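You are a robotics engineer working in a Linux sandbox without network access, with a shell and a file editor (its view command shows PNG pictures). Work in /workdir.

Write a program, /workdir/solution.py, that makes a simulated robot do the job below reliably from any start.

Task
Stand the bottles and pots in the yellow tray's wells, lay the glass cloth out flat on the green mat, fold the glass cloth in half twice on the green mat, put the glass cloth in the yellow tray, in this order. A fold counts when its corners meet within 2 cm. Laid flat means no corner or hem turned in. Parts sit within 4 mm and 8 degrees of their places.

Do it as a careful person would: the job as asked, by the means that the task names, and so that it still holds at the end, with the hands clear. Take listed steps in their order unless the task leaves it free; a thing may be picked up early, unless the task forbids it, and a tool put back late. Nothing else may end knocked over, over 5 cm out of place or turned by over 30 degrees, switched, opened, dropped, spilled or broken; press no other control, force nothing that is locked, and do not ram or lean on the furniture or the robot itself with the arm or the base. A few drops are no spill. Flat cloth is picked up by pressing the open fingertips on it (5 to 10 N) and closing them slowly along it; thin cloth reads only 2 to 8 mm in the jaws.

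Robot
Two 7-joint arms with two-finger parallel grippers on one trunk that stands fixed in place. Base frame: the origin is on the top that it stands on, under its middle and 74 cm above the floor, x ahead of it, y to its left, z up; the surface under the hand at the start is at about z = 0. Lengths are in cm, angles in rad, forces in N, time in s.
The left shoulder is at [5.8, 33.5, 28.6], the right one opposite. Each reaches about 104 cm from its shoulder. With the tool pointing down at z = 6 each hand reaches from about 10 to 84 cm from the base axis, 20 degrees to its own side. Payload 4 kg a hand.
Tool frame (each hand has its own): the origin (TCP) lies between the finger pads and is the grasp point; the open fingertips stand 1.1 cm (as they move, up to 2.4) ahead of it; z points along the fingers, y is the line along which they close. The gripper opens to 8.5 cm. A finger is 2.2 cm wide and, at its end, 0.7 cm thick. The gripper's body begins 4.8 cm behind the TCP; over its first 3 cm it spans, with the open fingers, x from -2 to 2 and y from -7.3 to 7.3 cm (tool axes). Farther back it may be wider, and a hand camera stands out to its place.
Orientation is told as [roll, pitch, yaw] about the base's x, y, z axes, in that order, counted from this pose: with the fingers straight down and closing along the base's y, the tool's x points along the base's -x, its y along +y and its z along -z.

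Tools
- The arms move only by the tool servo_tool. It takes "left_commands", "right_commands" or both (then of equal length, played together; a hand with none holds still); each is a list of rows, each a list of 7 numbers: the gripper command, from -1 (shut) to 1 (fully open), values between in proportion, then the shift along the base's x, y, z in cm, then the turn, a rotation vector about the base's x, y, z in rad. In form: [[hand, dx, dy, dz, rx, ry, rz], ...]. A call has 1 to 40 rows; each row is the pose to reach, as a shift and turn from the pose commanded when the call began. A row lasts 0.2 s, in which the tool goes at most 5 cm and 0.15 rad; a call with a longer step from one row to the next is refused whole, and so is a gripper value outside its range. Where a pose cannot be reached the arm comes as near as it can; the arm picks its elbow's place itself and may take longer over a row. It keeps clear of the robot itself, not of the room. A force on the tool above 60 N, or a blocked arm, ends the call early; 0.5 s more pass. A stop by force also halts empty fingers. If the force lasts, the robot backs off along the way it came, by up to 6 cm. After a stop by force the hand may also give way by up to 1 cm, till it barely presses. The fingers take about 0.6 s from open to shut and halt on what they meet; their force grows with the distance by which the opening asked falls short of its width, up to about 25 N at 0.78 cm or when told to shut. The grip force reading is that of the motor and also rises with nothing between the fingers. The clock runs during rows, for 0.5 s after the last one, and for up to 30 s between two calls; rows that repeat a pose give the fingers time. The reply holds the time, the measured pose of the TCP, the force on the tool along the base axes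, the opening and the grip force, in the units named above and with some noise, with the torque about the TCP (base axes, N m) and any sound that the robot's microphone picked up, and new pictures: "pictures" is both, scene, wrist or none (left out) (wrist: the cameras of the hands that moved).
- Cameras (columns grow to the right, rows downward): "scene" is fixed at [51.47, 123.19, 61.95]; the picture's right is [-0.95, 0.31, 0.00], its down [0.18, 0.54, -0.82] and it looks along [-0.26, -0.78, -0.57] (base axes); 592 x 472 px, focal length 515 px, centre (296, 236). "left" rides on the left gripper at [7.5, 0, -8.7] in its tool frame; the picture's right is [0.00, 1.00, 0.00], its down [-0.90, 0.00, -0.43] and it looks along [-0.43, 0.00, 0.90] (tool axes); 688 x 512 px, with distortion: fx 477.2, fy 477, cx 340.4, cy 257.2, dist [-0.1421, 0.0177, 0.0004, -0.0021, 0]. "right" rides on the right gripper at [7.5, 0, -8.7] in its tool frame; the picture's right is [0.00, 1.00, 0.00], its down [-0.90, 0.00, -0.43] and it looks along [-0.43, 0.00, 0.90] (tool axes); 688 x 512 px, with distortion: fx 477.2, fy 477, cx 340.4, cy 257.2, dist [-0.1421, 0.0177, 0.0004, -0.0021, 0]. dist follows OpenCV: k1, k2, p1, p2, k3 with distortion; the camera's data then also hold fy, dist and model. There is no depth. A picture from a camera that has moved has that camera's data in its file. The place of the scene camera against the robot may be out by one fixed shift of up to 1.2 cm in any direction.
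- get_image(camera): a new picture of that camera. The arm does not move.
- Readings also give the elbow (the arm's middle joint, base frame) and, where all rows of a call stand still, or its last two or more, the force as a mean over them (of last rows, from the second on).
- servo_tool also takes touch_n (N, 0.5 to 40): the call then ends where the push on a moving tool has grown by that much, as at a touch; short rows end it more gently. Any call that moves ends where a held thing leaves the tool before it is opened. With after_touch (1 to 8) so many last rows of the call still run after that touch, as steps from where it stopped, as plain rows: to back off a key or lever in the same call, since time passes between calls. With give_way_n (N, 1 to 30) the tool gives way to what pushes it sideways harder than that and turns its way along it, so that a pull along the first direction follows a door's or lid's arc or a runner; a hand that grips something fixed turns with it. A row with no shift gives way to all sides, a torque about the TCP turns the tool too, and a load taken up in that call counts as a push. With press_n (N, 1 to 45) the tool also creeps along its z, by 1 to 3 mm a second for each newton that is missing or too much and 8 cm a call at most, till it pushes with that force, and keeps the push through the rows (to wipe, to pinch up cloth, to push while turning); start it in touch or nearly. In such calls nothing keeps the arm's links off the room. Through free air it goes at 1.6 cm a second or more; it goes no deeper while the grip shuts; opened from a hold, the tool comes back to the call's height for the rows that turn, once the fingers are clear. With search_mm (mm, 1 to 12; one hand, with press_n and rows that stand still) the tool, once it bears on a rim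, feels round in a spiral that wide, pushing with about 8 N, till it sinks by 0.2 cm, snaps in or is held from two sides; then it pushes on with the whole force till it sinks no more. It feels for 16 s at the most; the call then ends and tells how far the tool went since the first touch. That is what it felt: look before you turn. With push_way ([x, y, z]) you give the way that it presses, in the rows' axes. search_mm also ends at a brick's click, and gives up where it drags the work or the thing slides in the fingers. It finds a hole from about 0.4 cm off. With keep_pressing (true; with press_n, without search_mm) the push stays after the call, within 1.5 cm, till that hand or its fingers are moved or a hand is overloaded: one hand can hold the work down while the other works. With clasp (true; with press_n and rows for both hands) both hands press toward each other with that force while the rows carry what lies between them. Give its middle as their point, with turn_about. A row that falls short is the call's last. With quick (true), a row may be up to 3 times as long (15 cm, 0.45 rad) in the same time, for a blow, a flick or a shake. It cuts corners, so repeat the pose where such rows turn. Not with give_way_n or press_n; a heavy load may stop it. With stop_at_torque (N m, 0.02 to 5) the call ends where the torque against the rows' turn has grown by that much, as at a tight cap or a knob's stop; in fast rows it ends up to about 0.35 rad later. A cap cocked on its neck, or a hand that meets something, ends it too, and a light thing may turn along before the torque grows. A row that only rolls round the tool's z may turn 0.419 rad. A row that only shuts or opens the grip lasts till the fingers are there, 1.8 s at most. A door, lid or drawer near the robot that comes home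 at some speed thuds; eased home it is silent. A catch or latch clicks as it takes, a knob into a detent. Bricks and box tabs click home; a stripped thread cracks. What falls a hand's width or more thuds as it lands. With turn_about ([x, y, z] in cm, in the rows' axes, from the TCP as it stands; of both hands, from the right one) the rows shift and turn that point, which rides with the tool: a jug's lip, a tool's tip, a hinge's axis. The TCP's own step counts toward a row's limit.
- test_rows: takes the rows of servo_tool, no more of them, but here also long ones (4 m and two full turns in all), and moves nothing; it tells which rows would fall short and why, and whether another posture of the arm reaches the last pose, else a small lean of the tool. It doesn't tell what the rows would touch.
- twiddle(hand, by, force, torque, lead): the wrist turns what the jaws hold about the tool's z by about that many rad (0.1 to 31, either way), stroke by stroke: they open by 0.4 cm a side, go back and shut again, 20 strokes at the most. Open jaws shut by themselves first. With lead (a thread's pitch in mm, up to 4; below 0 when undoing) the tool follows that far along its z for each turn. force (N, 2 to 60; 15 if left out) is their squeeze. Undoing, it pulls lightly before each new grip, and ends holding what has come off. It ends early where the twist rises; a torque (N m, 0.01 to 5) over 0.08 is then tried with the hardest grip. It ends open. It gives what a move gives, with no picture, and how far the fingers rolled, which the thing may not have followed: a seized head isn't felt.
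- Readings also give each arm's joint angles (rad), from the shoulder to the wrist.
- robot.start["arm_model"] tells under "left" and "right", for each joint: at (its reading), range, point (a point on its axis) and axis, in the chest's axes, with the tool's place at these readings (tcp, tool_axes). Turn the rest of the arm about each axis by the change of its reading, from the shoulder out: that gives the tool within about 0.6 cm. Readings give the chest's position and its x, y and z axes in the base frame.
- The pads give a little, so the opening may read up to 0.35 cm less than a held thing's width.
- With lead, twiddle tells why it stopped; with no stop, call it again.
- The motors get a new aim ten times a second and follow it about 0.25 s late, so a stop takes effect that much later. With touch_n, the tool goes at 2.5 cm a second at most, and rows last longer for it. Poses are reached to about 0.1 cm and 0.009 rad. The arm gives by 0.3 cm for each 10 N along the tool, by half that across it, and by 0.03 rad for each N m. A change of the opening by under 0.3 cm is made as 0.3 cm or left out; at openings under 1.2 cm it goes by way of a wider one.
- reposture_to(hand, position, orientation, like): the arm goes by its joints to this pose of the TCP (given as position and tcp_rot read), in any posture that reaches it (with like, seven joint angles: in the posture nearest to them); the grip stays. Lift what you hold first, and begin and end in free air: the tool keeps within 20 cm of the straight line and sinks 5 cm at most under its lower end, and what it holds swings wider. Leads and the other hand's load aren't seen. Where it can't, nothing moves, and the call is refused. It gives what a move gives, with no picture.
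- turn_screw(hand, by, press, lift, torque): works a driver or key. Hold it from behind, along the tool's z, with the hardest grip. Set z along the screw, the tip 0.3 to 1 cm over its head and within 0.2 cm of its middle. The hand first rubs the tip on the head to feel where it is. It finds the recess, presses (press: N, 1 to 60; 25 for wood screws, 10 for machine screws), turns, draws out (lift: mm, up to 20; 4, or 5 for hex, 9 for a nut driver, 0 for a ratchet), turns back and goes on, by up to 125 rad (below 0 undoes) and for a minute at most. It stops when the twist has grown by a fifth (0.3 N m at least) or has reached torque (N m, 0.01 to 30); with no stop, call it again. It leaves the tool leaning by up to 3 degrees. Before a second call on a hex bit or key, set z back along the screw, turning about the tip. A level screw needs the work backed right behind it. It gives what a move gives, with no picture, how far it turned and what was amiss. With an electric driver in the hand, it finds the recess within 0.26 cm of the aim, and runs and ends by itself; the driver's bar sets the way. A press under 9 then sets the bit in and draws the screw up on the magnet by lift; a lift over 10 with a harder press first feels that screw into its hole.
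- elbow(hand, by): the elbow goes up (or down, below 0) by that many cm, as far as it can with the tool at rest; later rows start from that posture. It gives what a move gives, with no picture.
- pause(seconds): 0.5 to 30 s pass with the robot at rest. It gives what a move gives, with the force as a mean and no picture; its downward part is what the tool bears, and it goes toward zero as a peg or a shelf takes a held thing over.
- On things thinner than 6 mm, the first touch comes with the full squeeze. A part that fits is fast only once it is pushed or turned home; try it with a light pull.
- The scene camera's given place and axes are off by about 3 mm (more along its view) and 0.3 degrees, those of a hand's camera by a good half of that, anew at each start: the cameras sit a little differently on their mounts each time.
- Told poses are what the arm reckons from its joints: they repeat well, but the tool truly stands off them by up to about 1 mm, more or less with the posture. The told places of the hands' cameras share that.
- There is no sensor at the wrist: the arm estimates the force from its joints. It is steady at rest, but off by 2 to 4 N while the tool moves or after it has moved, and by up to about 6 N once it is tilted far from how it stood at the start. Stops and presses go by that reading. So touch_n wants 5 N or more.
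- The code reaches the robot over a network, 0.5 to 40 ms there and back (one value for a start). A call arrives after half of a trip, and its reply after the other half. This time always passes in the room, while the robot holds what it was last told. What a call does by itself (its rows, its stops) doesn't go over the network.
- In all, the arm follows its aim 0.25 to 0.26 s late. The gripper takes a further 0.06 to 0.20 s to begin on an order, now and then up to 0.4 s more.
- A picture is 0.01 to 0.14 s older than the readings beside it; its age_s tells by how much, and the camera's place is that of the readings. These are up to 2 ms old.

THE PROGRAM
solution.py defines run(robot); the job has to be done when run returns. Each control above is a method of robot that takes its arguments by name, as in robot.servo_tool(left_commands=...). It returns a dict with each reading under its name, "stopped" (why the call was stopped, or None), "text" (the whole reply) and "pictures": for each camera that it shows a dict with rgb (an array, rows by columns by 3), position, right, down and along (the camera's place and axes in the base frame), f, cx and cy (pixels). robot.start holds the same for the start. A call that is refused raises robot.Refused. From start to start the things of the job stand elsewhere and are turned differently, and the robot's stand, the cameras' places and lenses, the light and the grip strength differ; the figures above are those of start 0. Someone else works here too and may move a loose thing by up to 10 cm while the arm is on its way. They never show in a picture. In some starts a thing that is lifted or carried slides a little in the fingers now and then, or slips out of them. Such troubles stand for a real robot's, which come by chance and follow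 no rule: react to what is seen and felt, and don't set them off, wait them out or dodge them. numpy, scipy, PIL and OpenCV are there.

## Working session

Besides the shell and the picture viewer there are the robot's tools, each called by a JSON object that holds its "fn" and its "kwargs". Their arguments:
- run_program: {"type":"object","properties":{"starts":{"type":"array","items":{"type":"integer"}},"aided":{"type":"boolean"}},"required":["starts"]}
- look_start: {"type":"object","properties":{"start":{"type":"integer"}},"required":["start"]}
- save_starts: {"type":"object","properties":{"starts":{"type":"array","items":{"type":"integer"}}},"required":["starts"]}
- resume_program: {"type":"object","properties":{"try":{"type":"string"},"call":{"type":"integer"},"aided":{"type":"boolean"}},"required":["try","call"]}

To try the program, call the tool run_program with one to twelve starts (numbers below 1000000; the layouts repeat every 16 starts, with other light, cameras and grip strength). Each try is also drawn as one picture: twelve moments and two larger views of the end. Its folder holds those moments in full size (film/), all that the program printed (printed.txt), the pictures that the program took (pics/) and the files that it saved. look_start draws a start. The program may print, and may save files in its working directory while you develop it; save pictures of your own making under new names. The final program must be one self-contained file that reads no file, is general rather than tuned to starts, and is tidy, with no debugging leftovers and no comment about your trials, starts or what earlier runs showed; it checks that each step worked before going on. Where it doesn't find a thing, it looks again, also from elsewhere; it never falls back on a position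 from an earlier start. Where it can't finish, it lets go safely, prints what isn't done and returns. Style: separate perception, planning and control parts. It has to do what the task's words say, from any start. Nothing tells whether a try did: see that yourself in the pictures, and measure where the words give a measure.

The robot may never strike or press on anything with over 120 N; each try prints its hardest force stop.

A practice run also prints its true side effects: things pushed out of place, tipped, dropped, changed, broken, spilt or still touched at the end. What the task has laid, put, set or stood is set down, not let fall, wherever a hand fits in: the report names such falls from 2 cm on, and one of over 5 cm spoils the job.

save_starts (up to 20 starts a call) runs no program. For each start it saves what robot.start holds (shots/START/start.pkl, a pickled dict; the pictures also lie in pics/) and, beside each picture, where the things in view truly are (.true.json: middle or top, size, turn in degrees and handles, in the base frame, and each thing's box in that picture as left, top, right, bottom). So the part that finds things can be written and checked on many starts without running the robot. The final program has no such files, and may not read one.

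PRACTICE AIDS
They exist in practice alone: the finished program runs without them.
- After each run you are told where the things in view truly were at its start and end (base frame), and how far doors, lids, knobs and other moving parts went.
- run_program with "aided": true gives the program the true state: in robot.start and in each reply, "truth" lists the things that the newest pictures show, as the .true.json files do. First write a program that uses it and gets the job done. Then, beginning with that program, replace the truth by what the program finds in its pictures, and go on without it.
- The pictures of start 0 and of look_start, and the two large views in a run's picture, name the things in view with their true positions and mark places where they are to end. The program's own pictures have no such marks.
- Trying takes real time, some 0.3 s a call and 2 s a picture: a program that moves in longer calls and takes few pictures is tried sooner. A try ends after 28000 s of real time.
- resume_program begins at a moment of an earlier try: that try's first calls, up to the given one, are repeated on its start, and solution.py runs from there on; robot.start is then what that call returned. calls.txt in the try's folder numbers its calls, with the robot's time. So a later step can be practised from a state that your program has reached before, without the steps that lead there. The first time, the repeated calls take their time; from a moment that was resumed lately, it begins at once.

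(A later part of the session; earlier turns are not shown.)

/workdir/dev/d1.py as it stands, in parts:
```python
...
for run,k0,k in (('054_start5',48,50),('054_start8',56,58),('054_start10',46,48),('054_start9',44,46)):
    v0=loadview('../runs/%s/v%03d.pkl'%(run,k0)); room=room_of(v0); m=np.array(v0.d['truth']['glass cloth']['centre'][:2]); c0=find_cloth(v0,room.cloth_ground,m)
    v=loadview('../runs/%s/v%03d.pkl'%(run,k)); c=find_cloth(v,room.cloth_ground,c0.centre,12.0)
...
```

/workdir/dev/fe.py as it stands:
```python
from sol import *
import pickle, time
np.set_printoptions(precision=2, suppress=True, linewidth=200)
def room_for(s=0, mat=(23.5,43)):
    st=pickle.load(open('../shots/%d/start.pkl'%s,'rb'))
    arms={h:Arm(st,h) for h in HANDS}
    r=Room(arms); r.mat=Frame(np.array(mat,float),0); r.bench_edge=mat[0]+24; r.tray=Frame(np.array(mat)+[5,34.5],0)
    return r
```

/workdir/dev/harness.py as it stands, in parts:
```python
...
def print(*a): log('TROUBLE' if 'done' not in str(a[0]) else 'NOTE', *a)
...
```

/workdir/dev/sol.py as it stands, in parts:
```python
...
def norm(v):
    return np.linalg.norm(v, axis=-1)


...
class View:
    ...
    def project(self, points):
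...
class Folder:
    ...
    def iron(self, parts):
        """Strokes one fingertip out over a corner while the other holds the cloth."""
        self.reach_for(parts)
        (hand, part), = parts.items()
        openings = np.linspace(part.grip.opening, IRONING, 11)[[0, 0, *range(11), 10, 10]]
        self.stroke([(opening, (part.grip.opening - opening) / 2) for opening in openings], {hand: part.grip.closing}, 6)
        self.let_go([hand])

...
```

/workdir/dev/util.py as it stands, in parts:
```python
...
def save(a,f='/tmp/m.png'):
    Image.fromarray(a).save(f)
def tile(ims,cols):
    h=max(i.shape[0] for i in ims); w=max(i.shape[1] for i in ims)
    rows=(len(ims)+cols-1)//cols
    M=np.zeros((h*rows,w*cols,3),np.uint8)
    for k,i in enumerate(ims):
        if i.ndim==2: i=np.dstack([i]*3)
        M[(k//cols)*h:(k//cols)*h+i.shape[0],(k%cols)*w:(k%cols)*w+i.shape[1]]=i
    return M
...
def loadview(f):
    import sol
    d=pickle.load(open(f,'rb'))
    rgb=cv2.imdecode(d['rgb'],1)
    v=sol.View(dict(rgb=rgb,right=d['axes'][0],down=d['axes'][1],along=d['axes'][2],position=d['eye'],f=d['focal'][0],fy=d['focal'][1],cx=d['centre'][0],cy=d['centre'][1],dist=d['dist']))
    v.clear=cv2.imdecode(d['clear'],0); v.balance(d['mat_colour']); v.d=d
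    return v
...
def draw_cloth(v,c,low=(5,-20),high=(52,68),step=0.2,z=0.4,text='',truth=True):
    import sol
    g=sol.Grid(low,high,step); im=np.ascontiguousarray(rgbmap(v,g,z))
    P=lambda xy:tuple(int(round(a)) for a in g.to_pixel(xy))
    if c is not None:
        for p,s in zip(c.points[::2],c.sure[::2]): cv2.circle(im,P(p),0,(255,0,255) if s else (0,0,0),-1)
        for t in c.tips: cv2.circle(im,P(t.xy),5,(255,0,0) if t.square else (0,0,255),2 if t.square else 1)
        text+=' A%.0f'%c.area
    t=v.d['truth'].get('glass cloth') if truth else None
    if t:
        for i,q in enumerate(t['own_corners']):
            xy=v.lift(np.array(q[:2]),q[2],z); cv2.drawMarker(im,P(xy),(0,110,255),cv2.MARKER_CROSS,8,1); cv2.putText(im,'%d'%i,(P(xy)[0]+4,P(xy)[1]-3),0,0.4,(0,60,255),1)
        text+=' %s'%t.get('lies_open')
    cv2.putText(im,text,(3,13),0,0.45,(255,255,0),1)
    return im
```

View /tmp/m.png

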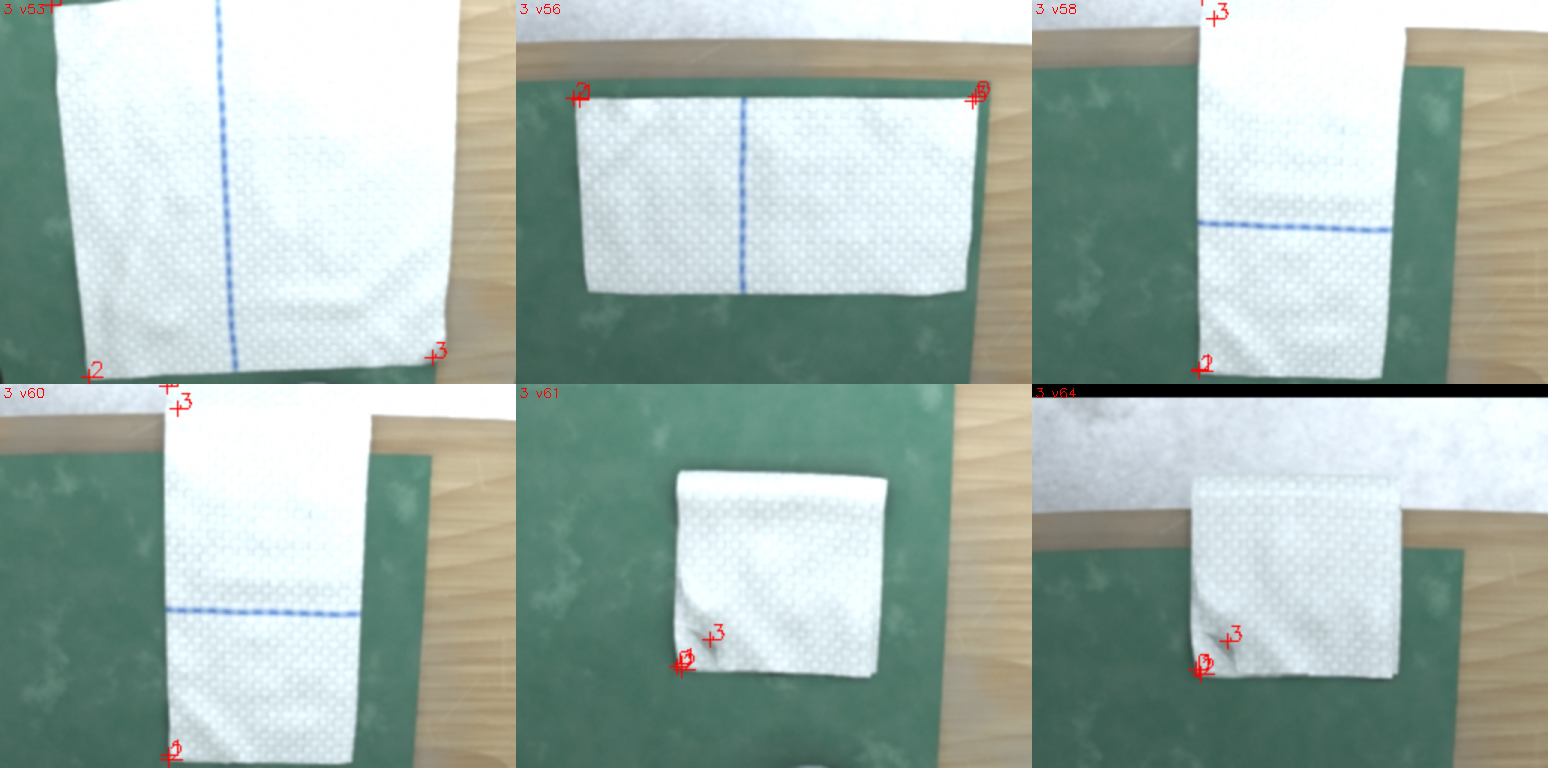

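```bash
cd /workdir/dev; cat > cz.py <<'E'
"""cz.py pattern: corner heights, bluntness and true insets in near-flat states"""
import sys,glob,re,ast,numpy as np
np.set_printoptions(precision=1,suppress=True,linewidth=200)
def nums(s): return [float(x) for x in re.findall(r'-?\d+\.?\d*(?:e-?\d+)?',s)]
SQ=np.array([(-.5,-.5),(.5,-.5),(.5,.5),(-.5,.5)])
for pat in sys.argv[1:]:
  for run in sorted(glob.glob('/workdir/runs/'+pat),key=lambda r:(r.split('_start')[0],int(r.split('start')[1]))):
    out=[]
    for l in open(run+'/log.txt'):
        b=l.split('] ',1)[-1].strip()
        if b.startswith('look_at_cloth') and '->' in b:
            m=re.search(r"'v(\d+)', (\d+), ",b); t=re.search(r"\((\d[\d.]*), (\[\[.*\]\])\)",b)
            if not t: continue
            C=np.array(ast.literal_eval(t.group(2))); sh=nums(b.split("'(F(")[1].split("'")[0])
            if int(m.group(2))>930:
                c,s=np.cos(sh[2]),np.sin(sh[2]); R=np.array(sh[:2])+(SQ*31.2)@np.array([[c,s],[-s,c]])
                k=np.linalg.norm(R[:,None]-C[None,:,:2],axis=-1).argmin(1)
                out.append('\n   v%s open%s '%(m.group(1),t.group(1))+'  '.join('c%d b%4.1f d%.1f z%.1f'%(j,sh[6+i],np.linalg.norm(R[i]-C[j,:2]),C[j,2]) for i,j in enumerate(k)))
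            elif sh[5]<1.5 and min(sh[3:5])<18:
                D=np.linalg.norm(C[:,None]-C[None],axis=-1)
                out.append('\n   v%s %.1fx%.1f '%(m.group(1),sh[3],sh[4])+' '.join('%d%d:%.1f'%(i,j,D[i,j]) for i in range(4) for j in range(i) if D[i,j]<8)+' z'+str(C[:,2]))
        elif b.startswith('PICKUP') and b.split()[2]=='True' and out: out.append(' '+b.split()[1])
        elif b.startswith('IRON'): out.append(' iron(%.0f,%.0f)'%tuple(nums(b.split('[')[1])[:2]))
        elif b.startswith('SLIDE'): out.append(' slide')
    o=[]; 
    for x in ''.join(out).split('\n'):
        if not o or x[8:]!=o[-1][8:]: o.append(x)
    print(run.split('/')[-1],'\n'.join(o))
E
python3 cz.py '054*' | cut -c1-140
```

```text
054_start0 
   v53 open0.94 c0 b 0.4 d0.5 z0.5  c3 b 1.8 d2.4 z1.3  c2 b 0.4 d0.5 z0.4  c1 b 3.5 d4.9 z0.4 hem
   v56 open0.96 c0 b 0.5 d0.6 z0.6  c3 b-0.7 d1.5 z1.0  c2 b 1.9 d3.4 z0.1  c1 b 1.6 d1.5 z0.1 hem
   v59 open0.96 c0 b 2.1 d3.8 z0.4  c3 b 1.0 d1.2 z1.3  c2 b 0.3 d0.1 z0.4  c1 b 2.7 d4.8 z0.6 iron(17,28)
   v61 open0.96 c0 b 0.3 d0.3 z0.4  c3 b 1.1 d1.3 z1.3  c2 b 0.2 d0.2 z0.4  c1 b 3.2 d5.2 z0.5 iron(38,27)
   v63 open0.98 c0 b 0.2 d0.3 z0.1  c3 b 0.6 d0.7 z1.5  c2 b 0.3 d0.1 z0.4  c1 b 2.1 d3.2 z0.4 hem pair pair pair pair pair pair pair pair
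054_start1 
   v67 open0.93 c0 b 1.4 d1.8 z0.4  c3 b 1.4 d1.8 z0.8  c2 b 0.4 d0.4 z0.8  c1 b 2.1 d2.0 z0.4 iron(17,23)
   v69 open0.96 c0 b-0.1 d0.5 z1.0  c3 b 1.6 d2.0 z0.9  c2 b 0.3 d0.5 z0.8  c1 b 2.1 d2.0 z0.4 iron(38,22) hem
   v74 open0.98 c0 b 1.9 d3.6 z0.4  c3 b 1.8 d1.8 z1.0  c2 b 0.3 d0.6 z0.8  c1 b 0.5 d0.3 z0.4 iron(17,24)
   v76 open0.97 c0 b-0.2 d0.2 z0.4  c3 b 1.9 d2.0 z0.9  c2 b 0.3 d0.7 z0.8  c1 b 0.6 d0.4 z0.4 iron(39,24)
   v78 open0.98 c0 b-0.1 d0.2 z0.1  c3 b 2.3 d2.2 z0.3  c2 b 0.1 d0.5 z0.5  c1 b 0.6 d0.4 z0.4 hem
   v81 open0.97 c0 b 0.3 d0.5 z0.4  c3 b 1.7 d1.8 z1.0  c2 b 0.2 d0.6 z0.8  c1 b 3.1 d2.6 z0.4 iron(40,24) hem
   v86 open0.99 c0 b-0.0 d0.2 z0.4  c3 b 1.8 d1.9 z1.1  c2 b 0.2 d0.7 z0.8  c1 b 0.8 d0.5 z0.4 iron(40,25)
   v88 open0.99 c0 b 0.1 d0.4 z0.4  c3 b 1.8 d1.7 z0.1  c2 b-0.1 d1.0 z0.5  c1 b 0.8 d0.7 z0.4 iron(43,21)
   v90 open0.99 c0 b-0.0 d0.6 z0.4  c3 b 1.4 d1.6 z0.1  c2 b 0.2 d1.2 z0.4  c1 b 0.8 d1.2 z0.4 hem
054_start2 
   v43 open0.99 c3 b 0.9 d0.8 z0.4  c2 b 0.0 d0.2 z0.4  c1 b 0.6 d0.5 z1.3  c0 b 0.5 d0.2 z1.0 iron(16,27)
   v45 open0.99 c3 b 0.8 d0.7 z0.4  c2 b-0.0 d0.2 z0.4  c1 b 0.6 d0.4 z1.4  c0 b 0.5 d0.2 z1.0 crease
   v48 15.7x31.8 10:1.7 32:0.6 z[0.4 1.8 1.2 0.7] slide
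   v50 31.7x15.7 10:1.7 32:0.5 z[ 0.4  1.8 -1.3 -1.6]
   v51 15.8x16.0 10:1.5 20:1.3 21:1.2 30:1.6 31:0.9 32:0.6 z[0.4 1.3 1.7 1.9] slide
   v54 15.8x16.0 10:1.5 20:1.3 21:1.3 30:1.6 31:0.8 32:0.7 z[0.4 1.3 1.7 1.9]
   v56 15.8x15.6 10:1.6 20:1.3 21:1.4 30:1.6 31:0.8 32:0.8 z[0.5 1.5 1.8 2. ]
054_start3 
   v32 open0.96 c3 b 2.2 d3.9 z1.7  c0 b-0.9 d0.5 z0.1  c1 b 0.6 d0.5 z0.8  c2 b 0.6 d0.7 z0.1 pair
   v35 open0.94 c3 b 2.3 d3.9 z1.7  c0 b 0.0 d0.5 z0.1  c1 b 1.4 d1.5 z0.8  c2 b 0.1 d0.6 z0.1 hem
   v39 open0.96 c3 b 2.5 d4.3 z1.9  c0 b 0.2 d0.2 z0.4  c1 b 0.9 d1.0 z1.3  c2 b 1.3 d1.3 z0.4 iron(15,28)
   v41 open0.99 c3 b 1.2 d2.3 z2.6  c0 b 0.3 d0.2 z0.2  c1 b 0.7 d0.6 z1.3  c2 b 0.6 d0.2 z0.4 iron(13,28)
   v43 open0.99 c3 b 0.8 d2.0 z2.6  c0 b 0.3 d0.2 z0.1  c1 b 0.9 d0.6 z1.3  c2 b 0.6 d0.2 z0.4 hem
   v46 open0.99 c3 b 1.0 d2.1 z2.6  c0 b 0.1 d0.5 z0.1  c1 b 0.5 d0.3 z1.1  c2 b 0.6 d0.3 z0.4 hem
   v49 open0.98 c3 b 1.2 d2.1 z2.4  c0 b 0.2 d0.2 z0.4  c1 b 0.4 d0.2 z1.1  c2 b 2.4 d2.3 z0.4 iron(17,26)
   v51 open0.99 c3 b 0.9 d1.8 z2.5  c0 b 0.0 d0.4 z0.4  c1 b 0.3 d0.1 z1.1  c2 b 0.8 d0.7 z0.4 iron(16,48)
   v53 open0.99 c3 b 1.1 d2.0 z2.5  c0 b-0.1 d0.5 z0.4  c1 b 0.6 d0.2 z1.1  c2 b 0.1 d0.3 z0.4 crease
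   v56 16.0x31.9 21:1.2 30:0.4 z[0.4 1.3 0.4 0.4] slide
   v58 31.7x16.0 21:1.1 30:1.8 z[-1.9  1.3  0.4 -2.5] slide
   v60 31.7x15.9 21:1.2 30:2.0 z[-2.1  1.3  0.4 -2.7]
   v61 15.9x16.4 10:0.4 20:0.9 21:0.8 30:3.8 31:3.6 32:4.2 z[1.2 1.  0.4 2.4] slide
   v64 15.8x16.5 10:0.3 20:0.9 21:0.7 30:3.8 31:3.7 32:4.3 z[1.2 1.  0.4 2.4]
   v66 16.0x15.4 10:0.3 20:0.7 21:0.5 30:3.9 31:3.8 32:4.1 z[1.2 1.  0.5 2.5]
   v68 15.9x15.5 10:0.3 20:0.7 21:0.5 30:3.9 31:3.8 32:4.1 z[1.2 1.  0.5 2.5]
   v70 15.9x15.4 10:0.3 20:0.7 21:0.5 30:3.9 31:3.8 32:4.1 z[1.2 1.  0.5 2.5]
054_start4 
   v42 open0.97 c0 b 0.9 d0.6 z0.6  c3 b 0.0 d0.2 z0.2  c2 b 0.2 d0.1 z0.4  c1 b 3.7 d3.7 z0.1 hem
   v45 open0.97 c3 b 3.3 d4.0 z0.4  c2 b 0.4 d0.2 z0.1  c1 b 1.2 d0.8 z0.3  c0 b 0.1 d0.5 z0.6 iron(18,29)
   v48 open0.99 c3 b 3.0 d3.9 z0.4  c2 b 0.3 d0.3 z0.1  c1 b 1.2 d0.8 z0.4  c0 b 0.1 d0.3 z0.6 hem pair pair
   v58 12.9x31.3 10:3.0 z[0.1 0.1 0.1 0.1] hem pair pair pair pair pair pair pair hem hem pair
054_start5 
   v30 open0.93 c3 b 0.6 d0.8 z0.2  c2 b-0.6 d1.5 z0.1  c1 b 0.9 d2.5 z2.1  c0 b 0.2 d1.2 z1.5 hem hem
   v36 open0.97 c3 b 1.7 d1.5 z0.4  c2 b 0.3 d0.3 z0.4  c1 b 0.8 d1.1 z2.0  c0 b-0.3 d0.5 z0.6 iron(16,23)
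   v38 open0.98 c3 b 0.3 d0.2 z0.5  c2 b 0.4 d0.2 z0.4  c1 b 1.0 d0.9 z2.0  c0 b-0.1 d0.4 z0.6 iron(37,44)
   v40 open0.99 c3 b 0.4 d0.2 z0.5  c2 b 0.3 d0.1 z0.4  c1 b 0.2 d0.1 z1.5  c0 b-0.1 d0.3 z0.6 crease
   v43 15.9x31.9 10:1.4 32:0.6 z[0.4 1.6 0.4 0.4] slide
   v45 31.7x15.9 10:1.4 32:0.5 z[ 0.4  1.6 -1.5 -1.2] slide
   v47 31.7x15.9 10:1.4 32:0.5 z[ 0.4  1.6 -1.5 -1.3]
   v48 15.8x16.3 10:0.9 20:1.9 21:2.1 30:1.6 31:1.6 32:0.6 z[0.4 1.  0.9 1.2] slide
   v51 15.8x16.4 10:0.9 20:1.9 21:2.1 30:1.6 31:1.6 32:0.6 z[0.4 1.  0.9 1.2] slide
054_start6 
   v33 open0.95 c3 b 0.5 d0.4 z0.1  c0 b 0.4 d0.8 z0.6  c1 b 4.2 d4.4 z0.1  c2 b 0.1 d0.4 z0.4 hem
   v36 open0.99 c3 b 1.5 d1.3 z0.5  c0 b 0.0 d0.3 z0.7  c1 b 1.0 d0.9 z0.6  c2 b-0.1 d0.3 z0.4 iron(16,28)
   v38 open1.0 c3 b 0.5 d0.6 z0.8  c0 b 0.1 d0.4 z0.7  c1 b 0.8 d0.6 z0.6  c2 b-0.0 d0.3 z0.4 iron(39,49)
   v40 open1.0 c3 b 0.5 d0.4 z0.8  c0 b 0.0 d0.4 z0.6  c1 b 0.2 d0.4 z0.6  c2 b-0.0 d0.3 z0.4 crease
   v43 15.9x31.8 21:0.6 30:0.6 z[0.8 0.9 0.4 0.4] slide
   v45 31.7x15.8 21:1.3 30:0.7 z[ 0.8 -0.6 -1.9  0.4] slide
   v47 31.7x15.8 21:1.3 30:0.6 z[ 0.8 -0.8 -2.1  0.4]
   v48 15.7x16.2 10:0.4 20:0.6 21:0.5 30:0.5 31:0.3 32:0.7 z[0.5 0.5 0.9 0.4] slide
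   v51 15.8x16.2 10:0.3 20:0.7 21:0.6 30:0.5 31:0.4 32:0.8 z[0.5 0.5 1.  0.4]
   v53 15.9x15.3 10:0.4 20:1.0 21:0.7 30:0.3 31:0.3 32:0.9 z[0.6 0.6 1.  0.5]
054_start7 
   v33 open0.99 c1 b 1.1 d1.4 z0.6  c0 b 0.2 d0.1 z0.4  c3 b 0.7 d0.8 z0.4  c2 b 0.0 d0.8 z0.4 iron(16,27)
   v36 open0.99 c1 b 0.6 d0.8 z0.4  c0 b 0.2 d0.2 z0.1  c3 b 0.8 d0.7 z0.4  c2 b 0.1 d0.6 z0.4 hem
   v39 open0.98 c1 b 0.3 d0.6 z0.5  c0 b 0.2 d0.1 z0.4  c3 b 0.7 d0.8 z0.4  c2 b 1.2 d0.7 z0.4 iron(16,49)
   v41 open0.99 c1 b 0.4 d0.4 z0.5  c0 b 0.2 d0.1 z0.4  c3 b 0.6 d0.4 z0.4  c2 b 0.2 d0.5 z0.4 crease
   v44 15.9x31.8 10:0.4 32:0.4 z[0.6 0.4 0.8 0.8] slide
   v46 31.7x15.8 10:0.5 32:0.5 z[ 0.7  0.4 -1.9 -1.5]
   v47 16.1x16.4 10:0.3 20:0.8 21:0.6 30:1.1 31:0.9 32:0.4 z[0.5 0.4 0.9 0.9] slide
   v50 15.8x16.4 10:0.4 20:1.0 21:0.8 30:1.3 31:1.0 32:0.5 z[0.5 0.4 1.  1. ]
   v52 16.0x15.6 10:0.2 20:1.0 21:0.9 30:0.8 31:0.8 32:0.3 z[0.6 0.5 0.9 0.9]
054_start8 
   v39 open0.94 c3 b 0.7 d0.9 z0.3  c2 b 1.6 d3.4 z0.1  c1 b 2.8 d2.8 z0.1  c0 b-0.1 d0.5 z1.7 hem
   v42 open0.99 c3 b 1.1 d0.8 z0.5  c2 b 0.8 d0.6 z0.4  c1 b 1.3 d1.1 z0.6  c0 b 0.2 d0.6 z0.4 iron(17,22)
   v44 open1.0 c3 b 0.3 d0.1 z0.5  c2 b 0.6 d0.5 z0.4  c1 b 1.2 d0.9 z0.6  c0 b 0.4 d0.4 z0.4 iron(40,44)
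   v46 open1.0 c3 b 0.4 d0.0 z0.5  c2 b 0.9 d0.7 z0.4  c1 b 0.4 d0.4 z0.5  c0 b 0.3 d0.3 z0.4 iron(40,22)
   v48 open0.98 c3 b 0.4 d0.1 z0.5  c2 b-0.1 d0.3 z0.3  c1 b 0.6 d0.4 z0.6  c0 b 0.3 d0.4 z0.4 crease
   v51 16.0x32.1 10:1.4 32:0.8 z[0.4 0.6 0.4 0.4] slide
   v53 31.7x15.9 10:1.5 32:0.7 z[ 0.4  0.7 -1.3 -1. ] slide
   v55 31.7x15.9 10:1.5 32:0.7 z[ 0.4  0.7 -1.4 -1. ]
   v56 16.1x16.5 10:1.5 20:2.4 21:1.5 30:3.0 31:1.7 32:1.0 z[0.4 0.8 2.2 2. ] slide
054_start9 
   v36 open0.97 c0 b 2.2 d3.5 z0.4  c1 b 0.0 d0.3 z0.4  c2 b 0.5 d0.6 z1.2  c3 b 0.1 d0.2 z0.4 iron(17,27)
   v38 open0.98 c0 b 0.2 d0.1 z0.3  c1 b 0.2 d0.5 z0.4  c2 b 0.4 d0.4 z1.2  c3 b 0.3 d0.2 z0.4 crease
   v41 15.9x31.6 10:0.4 32:1.2 z[0.4 0.5 1.4 0.5] slide
   v43 31.7x15.8 10:0.3 32:1.3 z[-1.3 -1.4  1.5  0.5]
   v44 16.0x16.1 10:0.4 20:0.4 21:0.2 30:0.9 31:0.6 32:0.5 z[0.6 0.5 0.4 0.4] slide
   v47 15.8x16.1 10:0.5 20:0.5 21:0.2 30:1.1 31:0.6 32:0.6 z[0.7 0.6 0.5 0.4]
   v49 15.7x15.4 10:0.9 20:0.7 21:0.3 30:1.0 31:0.2 32:0.3 z[0.8 0.7 0.5 0.5]
054_start10 
   v34 open0.96 c1 b 0.7 d0.7 z0.4  c2 b 0.2 d0.1 z0.0  c3 b 0.7 d0.8 z0.4  c0 b 2.6 d3.0 z0.4 iron(13,48)
   v36 open0.99 c1 b 0.7 d0.5 z0.4  c2 b 0.4 d0.1 z0.1  c3 b 0.5 d0.2 z0.4  c0 b 0.0 d0.2 z0.4 crease
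   v39 15.9x32.0 21:0.1 30:0.5 z[0.4 0.4 0.4 0.7] slide
   v41 31.7x15.8 21:0.2 30:0.5 z[ 0.4 -1.5 -1.4  0.7] slide
   v43 31.7x15.8 21:0.5 30:0.6 z[ 0.4 -2.7 -2.5  0.7] slide
   v45 31.7x15.8 21:0.1 30:0.7 z[ 0.4 -1.8 -1.7  0.7]
   v46 15.9x16.1 10:1.0 20:0.6 21:0.6 30:0.4 31:0.7 32:0.3 z[0.4 1.1 0.5 0.5] slide
054_start11 
   v43 open0.96 c1 b 1.5 d1.4 z0.4  c0 b 0.0 d0.2 z0.4  c3 b 0.9 d0.7 z0.7  c2 b-0.0 d0.6 z0.4 iron(17,26)
   v45 open1.0 c1 b 1.0 d0.9 z0.4  c0 b 0.0 d0.3 z0.4  c3 b 0.7 d0.5 z0.7  c2 b-0.0 d0.6 z0.4 crease
   v48 15.8x31.8 10:0.9 32:1.2 z[0.4 0.4 0.4 0.8] slide
   v50 31.7x15.8 10:0.9 32:2.2 z[ 0.4  0.4 -2.2  0. ]
   v51 15.9x16.1 10:0.9 20:0.9 21:0.7 30:1.6 31:0.7 32:1.0 z[0.4 0.4 0.9 0.7] slide
   v54 15.8x16.1 10:1.0 20:0.9 21:0.7 30:1.6 31:0.6 32:1.0 z[0.4 0.4 1.  0.6]
   v56 15.9x15.8 10:0.8 20:1.3 21:0.9 30:1.2 31:0.5 32:0.5 z[0.6 0.5 1.2 0.7]
```

```bash
cd /workdir/dev; ls ../runs | sed 's/_start/ /' | awk '{a[$1]=a[$1]" "$2} END{for(k in a) print k, a[k]}' | sort | tail -28; python3 cz.py '0[345]*_start3' '0[345]*_start1' '0[345]*_start5' '0[345]*_start9' 2>&1 | grep -v 'x[0-9.]* [0-9][0-9]:' | cut -c1-120 | awk '/start/{n=0} {n++; if(n<=3) print}'
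```

```text
028  5
029  6
030  1
031  1
032  6
033  6
034  6
035  6
036  6
037  6
038  6
039  0 1 10 11 2 3 4 5 6 7 8 9
040  2
041  2
042  2
043  2
044  2
045  2
046  2
047  2
048  2
049  2
050  2
051  2
052  0 11 3 4 5 6
053  1 12 2 3 4 6 7 9
054  0 1 10 11 2 3 4 5 6 7 8 9
055  0 1 2 3
039_start3 
   v55 open0.95 c0 b 1.0 d1.3 z0.3  c1 b 0.8 d1.0 z1.1  c2 b 0.7 d0.8 z1.4  c3 b 1.6 d1.9 z0.8 hem
   v58 open0.97 c0 b 0.3 d0.1 z0.4  c1 b 1.1 d1.0 z1.1  c2 b 0.5 d0.6 z1.4  c3 b 1.9 d1.7 z0.7 iron(40,27)
052_start3 
053_start3 
054_start3 
   v32 open0.96 c3 b 2.2 d3.9 z1.7  c0 b-0.9 d0.5 z0.1  c1 b 0.6 d0.5 z0.8  c2 b 0.6 d0.7 z0.1 pair
   v35 open0.94 c3 b 2.3 d3.9 z1.7  c0 b 0.0 d0.5 z0.1  c1 b 1.4 d1.5 z0.8  c2 b 0.1 d0.6 z0.1 hem
055_start3 
030_start1 
031_start1 
039_start1 
   v46 open0.95 c0 b 1.8 d2.3 z0.1  c3 b 1.9 d1.6 z0.1  c2 b 0.8 d0.2 z0.3  c1 b 1.3 d2.2 z0.4 hem
   v49 open0.98 c1 b 0.7 d0.9 z0.4  c0 b 0.4 d0.6 z1.1  c3 b 1.3 d0.8 z0.4  c2 b 1.1 d0.6 z0.4 iron(38,48)
053_start1 
054_start1 
   v67 open0.93 c0 b 1.4 d1.8 z0.4  c3 b 1.4 d1.8 z0.8  c2 b 0.4 d0.4 z0.8  c1 b 2.1 d2.0 z0.4 iron(17,23)
   v69 open0.96 c0 b-0.1 d0.5 z1.0  c3 b 1.6 d2.0 z0.9  c2 b 0.3 d0.5 z0.8  c1 b 2.1 d2.0 z0.4 iron(38,22) hem
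055_start1 
039_start5 
052_start5 
054_start5 
   v30 open0.93 c3 b 0.6 d0.8 z0.2  c2 b-0.6 d1.5 z0.1  c1 b 0.9 d2.5 z2.1  c0 b 0.2 d1.2 z1.5 hem hem
   v36 open0.97 c3 b 1.7 d1.5 z0.4  c2 b 0.3 d0.3 z0.4  c1 b 0.8 d1.1 z2.0  c0 b-0.3 d0.5 z0.6 iron(16,23)
039_start9 
   v38 open0.99 c1 b 1.0 d0.5 z0.4  c0 b 0.5 d0.5 z0.7  c3 b 0.8 d1.1 z1.6  c2 b 0.3 d0.1 z0.6 iron(17,26)
   v40 open0.99 c1 b 0.6 d0.2 z0.4  c0 b 0.4 d0.5 z0.7  c3 b 0.7 d1.0 z1.5  c2 b 0.4 d0.3 z0.6 crease
053_start9 
054_start9 
   v36 open0.97 c0 b 2.2 d3.5 z0.4  c1 b 0.0 d0.3 z0.4  c2 b 0.5 d0.6 z1.2  c3 b 0.1 d0.2 z0.4 iron(17,27)
   v38 open0.98 c0 b 0.2 d0.1 z0.3  c1 b 0.2 d0.5 z0.4  c2 b 0.4 d0.4 z1.2  c3 b 0.3 d0.2 z0.4 crease
```

```bash
cd /workdir/dev; grep -n "IRON\|look_at_cloth\|look_closely" ../runs/054_start1/log.txt | sed -n '28,60p' | cut -c1-110; echo; grep -n "IRON\|look_at_cloth\|look_closely\|force on" ../runs/054_start3/log.txt | sed -n '12,34p' | cut -c1-150; cat > cc.py <<'E'
"""cc.py cols run k:corner ... : crops round a true corner"""
from util import *
from fe import *
import sys
ims=[]
for a in sys.argv[2:]:
    if 'start' in a: run=a; continue
    k,c=map(int,a.split(':')); v=loadview('../runs/%s/v%03d.pkl'%(run,k)); im=v.rgb.copy()
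    q=np.array(v.d['truth']['glass cloth']['own_corners'][c]); p=v.project(q).astype(int); r=int(477*5/norm(q-v.eye))
    im=np.pad(im,((300,300),(300,300),(0,0)))[p[1]+300-r:p[1]+300+r,p[0]+300-r:p[0]+300+r]
    im=cv2.resize(im,(300,300),interpolation=cv2.INTER_CUBIC); im=(255*(im/255.)**2).astype(np.uint8)
    cv2.circle(im,(150,150),3,(255,0,0),1); cv2.putText(im,'%s v%d z%.1f'%(run.split('start')[-1],k,q[2]),(3,13),0,0.45,(255,0,0),1); ims.append(im)
save(tile(ims,int(sys.argv[1])))
E
```

```text
110:[382 823/1539] look_at_cloth () -> cloth ('v61', 822, np.int64(1), '(F([26.46 36.53] 0.079), [29.22 28.33]
116:[388 849/1581] look_closely () -> [-0.01  0.49] v62
117:[389 849/1582] look_closely () -> [0.12 0.33] v63
120:[405 889/1665] look_at_cloth () -> cloth ('v64', 846, np.int64(2), '(F([30.69 -0.13] 0.043), [29.36 28.94]
124:[411 904/1677] look_closely () -> [0.36 0.13] v65
125:[412 904/1678] look_closely () -> [0.8 0. ] v66
128:[428 945/1778] look_at_cloth () -> cloth ('v67', 947, np.int64(1), '(F([27.92 34.7 ] 0.031), [31.28 30.62]
130:[428 945/1779] IRON {'right': ('[16.95 23.21]', '(2.37, 0.00)')}
131:[434 957/1791] look_closely () -> [0.4  0.36] v68
132:[444 979/1822] look_at_cloth () -> cloth ('v69', 961, np.int64(2), '(F([26.34 32.98] 0.026), [31.43 31.09]
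134:[444 979/1822] IRON {'left': ('[38.09 21.96]', '(3.96, 0.00)')}
135:[448 987/1832] look_closely () -> [-0.09  0.23] v70
136:[457 1002/1863] look_at_cloth () -> cloth ('v71', 907, np.int64(1), '(F([34.01 25.92] 0.026), [31.7  31.28
140:[463 1016/1876] look_closely () -> [ 0.16 -0.  ] v72
141:[464 1016/1877] look_closely () -> [0.29 0.59] v73
144:[480 1059/1966] look_at_cloth () -> cloth ('v74', 979, np.int64(2), '(F([28.21 36.01] 0.032), [31.36 31.55
146:[480 1059/1966] IRON {'right': ('[17.11 24.15]', '(2.40, 0.00)')}
147:[486 1072/1976] look_closely () -> [0.44 0.57] v75
148:[496 1094/1999] look_at_cloth () -> cloth ('v76', 988, np.int64(3), '(F([26.99 34.84] 0.025), [31.51 31.64
150:[496 1094/1999] IRON {'left': ('[38.78 23.55]', '(3.95, 0.00)')}
151:[500 1102/2007] look_closely () -> [-0.11  0.25] v77
153:[509 1117/2029] look_at_cloth () -> cloth ('v78', 980, np.int64(3), '(F([30.77 31.29] 0.034), [31.43 31.4 
157:[515 1131/2042] look_closely () -> [0.31 0.02] v79
158:[516 1131/2043] look_closely () -> [0.45 0.31] v80
161:[533 1172/2124] look_at_cloth () -> cloth ('v81', 972, np.int64(2), '(F([29.03 36.02] -0.006), [31.29 31.6
163:[533 1172/2124] IRON {'left': ('[40.39 24.41]', '(3.91, 0.00)')}
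164:[537 1180/2131] look_closely () -> [-0.18  0.25] v82
165:[546 1195/2158] look_at_cloth () -> cloth ('v83', 919, np.int64(1), '(F([33.8  31.35] -0.016), [31.7 31.5]
169:[552 1210/2171] look_closely () -> [ 0.11 -0.28] v84
170:[553 1210/2173] look_closely () -> [0.46 0.46] v85
173:[570 1253/2264] look_at_cloth () -> cloth ('v86', 991, np.int64(3), '(F([27.93 36.31] 0.012), [31.52 31.68
175:[570 1253/2264] IRON {'left': ('[39.58 24.85]', '(3.94, 0.00)')}
176:[574 1262/2270] look_closely () -> [-0.08  0.24] v87

56:[200 411/689] look_at_cloth () -> cloth ('v35', 943, np.int64(1), '(F([31.17  6.72] 0.073), [31.07 30.52], 1.60, [2.33 0.   1.38 0.12])', (0.94, [[
60:[206 426/703] look_closely () -> [ 0.66 -0.14] v36
61:[207 426/704] look_closely () -> [0.36 0.47] v37
64:[226 473/792] look_at_cloth () -> cloth ('v39', 964, np.int64(2), '(F([27.16 38.48] -0.114), [31.18 31.36], 1.75, [2.53 0.22 0.92 1.28])', (0.96, [
66:[226 473/792] IRON {'right': ('[14.59 28.4 ]', '(2.24, -0.45)')}
67:[232 486/802] look_closely () -> [0.33 0.28] v40
68:[243 505/821] look_at_cloth () -> cloth ('v41', 982, np.int64(3), '(F([25.98 37.78] -0.129), [31.55 31.57], 0.86, [1.22 0.32 0.73 0.57])', (0.99, [
70:[243 505/822] IRON {'right': ('[13.06 27.81]', '(2.22, -0.45)')}
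71:[249 517/831] look_closely () -> [0.69 0.7 ] v42
72:[252 523/844]   . servo_tool stopped in row 13 (right hand): the force on the tool passed its limit at 60 N (the readings ar  [40.04, 55.0, 29.99] 
74:[260 536/861] look_at_cloth () -> cloth ('v43', 968, np.int64(3), '(F([24.01 36.1 ] -0.121), [31.64 31.45], 0.60, [0.76 0.3  0.86 0.56])', (0.99, [
80:[266 556/881] look_closely () -> [0.1  0.38] v44
81:[267 556/882] look_closely () -> [-0.26  0.15] v45
86:[288 593/963] look_at_cloth () -> cloth ('v46', 974, np.int64(3), '(F([25.17 36.33] -0.141), [31.5  31.44], 0.66, [1.02 0.07 0.47 0.63])', (0.99, [
93:[294 616/990] look_closely () -> [ 0.18 -0.07] v47
94:[295 616/992] look_closely () -> [0.78 0.74] v48
97:[312 659/1096] look_at_cloth () -> cloth ('v49', 981, np.int64(2), '(F([28.37 37.88] 0.028), [31.48 31.53], 1.93, [1.24 0.18 0.37 2.42])', (0.98, [
99:[312 659/1096] IRON {'right': ('[17.26 25.99]', '(2.67, 0.00)')}
100:[318 671/1109] look_closely () -> [0.39 0.36] v50
101:[328 691/1144] look_at_cloth () -> cloth ('v51', 990, np.int64(3), '(F([27.65 37.24] 0.032), [31.5  31.51], 0.76, [0.95 0.02 0.35 0.85])', (0.99, 
103:[328 691/1144] IRON {'left': ('[15.79 48.39]', '(-2.32, -0.25)')}
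104:[331 697/1151] look_closely () -> [ 0.07 -0.12] v52
105:[339 710/1178] look_at_cloth () -> cloth ('v53', 997, np.int64(3), '(F([27.4  37.47] 0.032), [31.62 31.6 ], 0.75, [ 1.05 -0.08  0.56  0.09])', (0.
```

```bash
cd /workdir/dev; python3 cc.py 5 054_start1 70:3 77:3 82:3 87:3 86:3 054_start3 40:3 42:3 50:3 53:3 64:3; python3 lg2.py '054_start1' | fold -w 220
```

```text
054_start1 !the resin bottle did not find its well !the pigment pot is no longer where it stoo T300 | v34 A249 pair(4/3) r1.3>h0 p20/23 | v37 A445 pair(3/3) r4.5>h1 p27/23 | v40 A708 pair(3/2) r-0.0>h0 p31/35 | v43 A571 
pair(4/2) r4.0>h0 p62/23 | v46 A610 pair(2/2) r4.1>h1 p31/35 | v49 A632 pair(3/2) r1.3>h0 p105/27 | v52 A743 pair(3/4) r2.8>h1 p23/27 | v55 A794 pair(3/2) r3.0>h0 p16/20 | v58 A820 hem(3/2) r4.6>M0 p23/23 | v61 A822 x2 p
air(3/4) r3.8>h2 p23/20 | v64 A846 hem(4/3) r5.2>M0 p20/20 | v67 A947 31.3x30.6 m1.5 b14/14/4/21 F0 iron(17,23) | v69 A961 31.4x31.1 m1.5 b-1/16/3/21 F0 iron(38,22) | v71 A907 31.7x31.3 m1.0 b-1/9/1/14 F0 hem(3/2) r4.6>M
0 p20/20 | v74 A979 31.4x31.6 m1.3 b19/18/3/5 F0 iron(17,24) | v76 A988 31.5x31.6 m1.6 b-2/19/3/6 F0 iron(39,24) <slip> | v78 A980 31.4x31.4 m1.6 b-1/23/2/6 F0 hem(3/3) r6.8>M0 p20/20 | v81 A972 31.3x31.6 m2.3 b3/17/2/31
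 F0 iron(40,24) | v83 A919 31.7x31.5 m1.2 b0/11/0/16 F0 hem(3/3) r4.3>M0 p23/20 | v86 A991 31.5x31.7 m1.4 b-0/18/2/8 F0 iron(40,25) | v88 A1004 31.0x31.9 m1.3 b1/18/-1/8 F0 iron(43,21) | v90 A983 30.4x31.7 m1.1 b-0/14/2/
8 hem(3/3) r6.9>M0 p23/20 not done:
```

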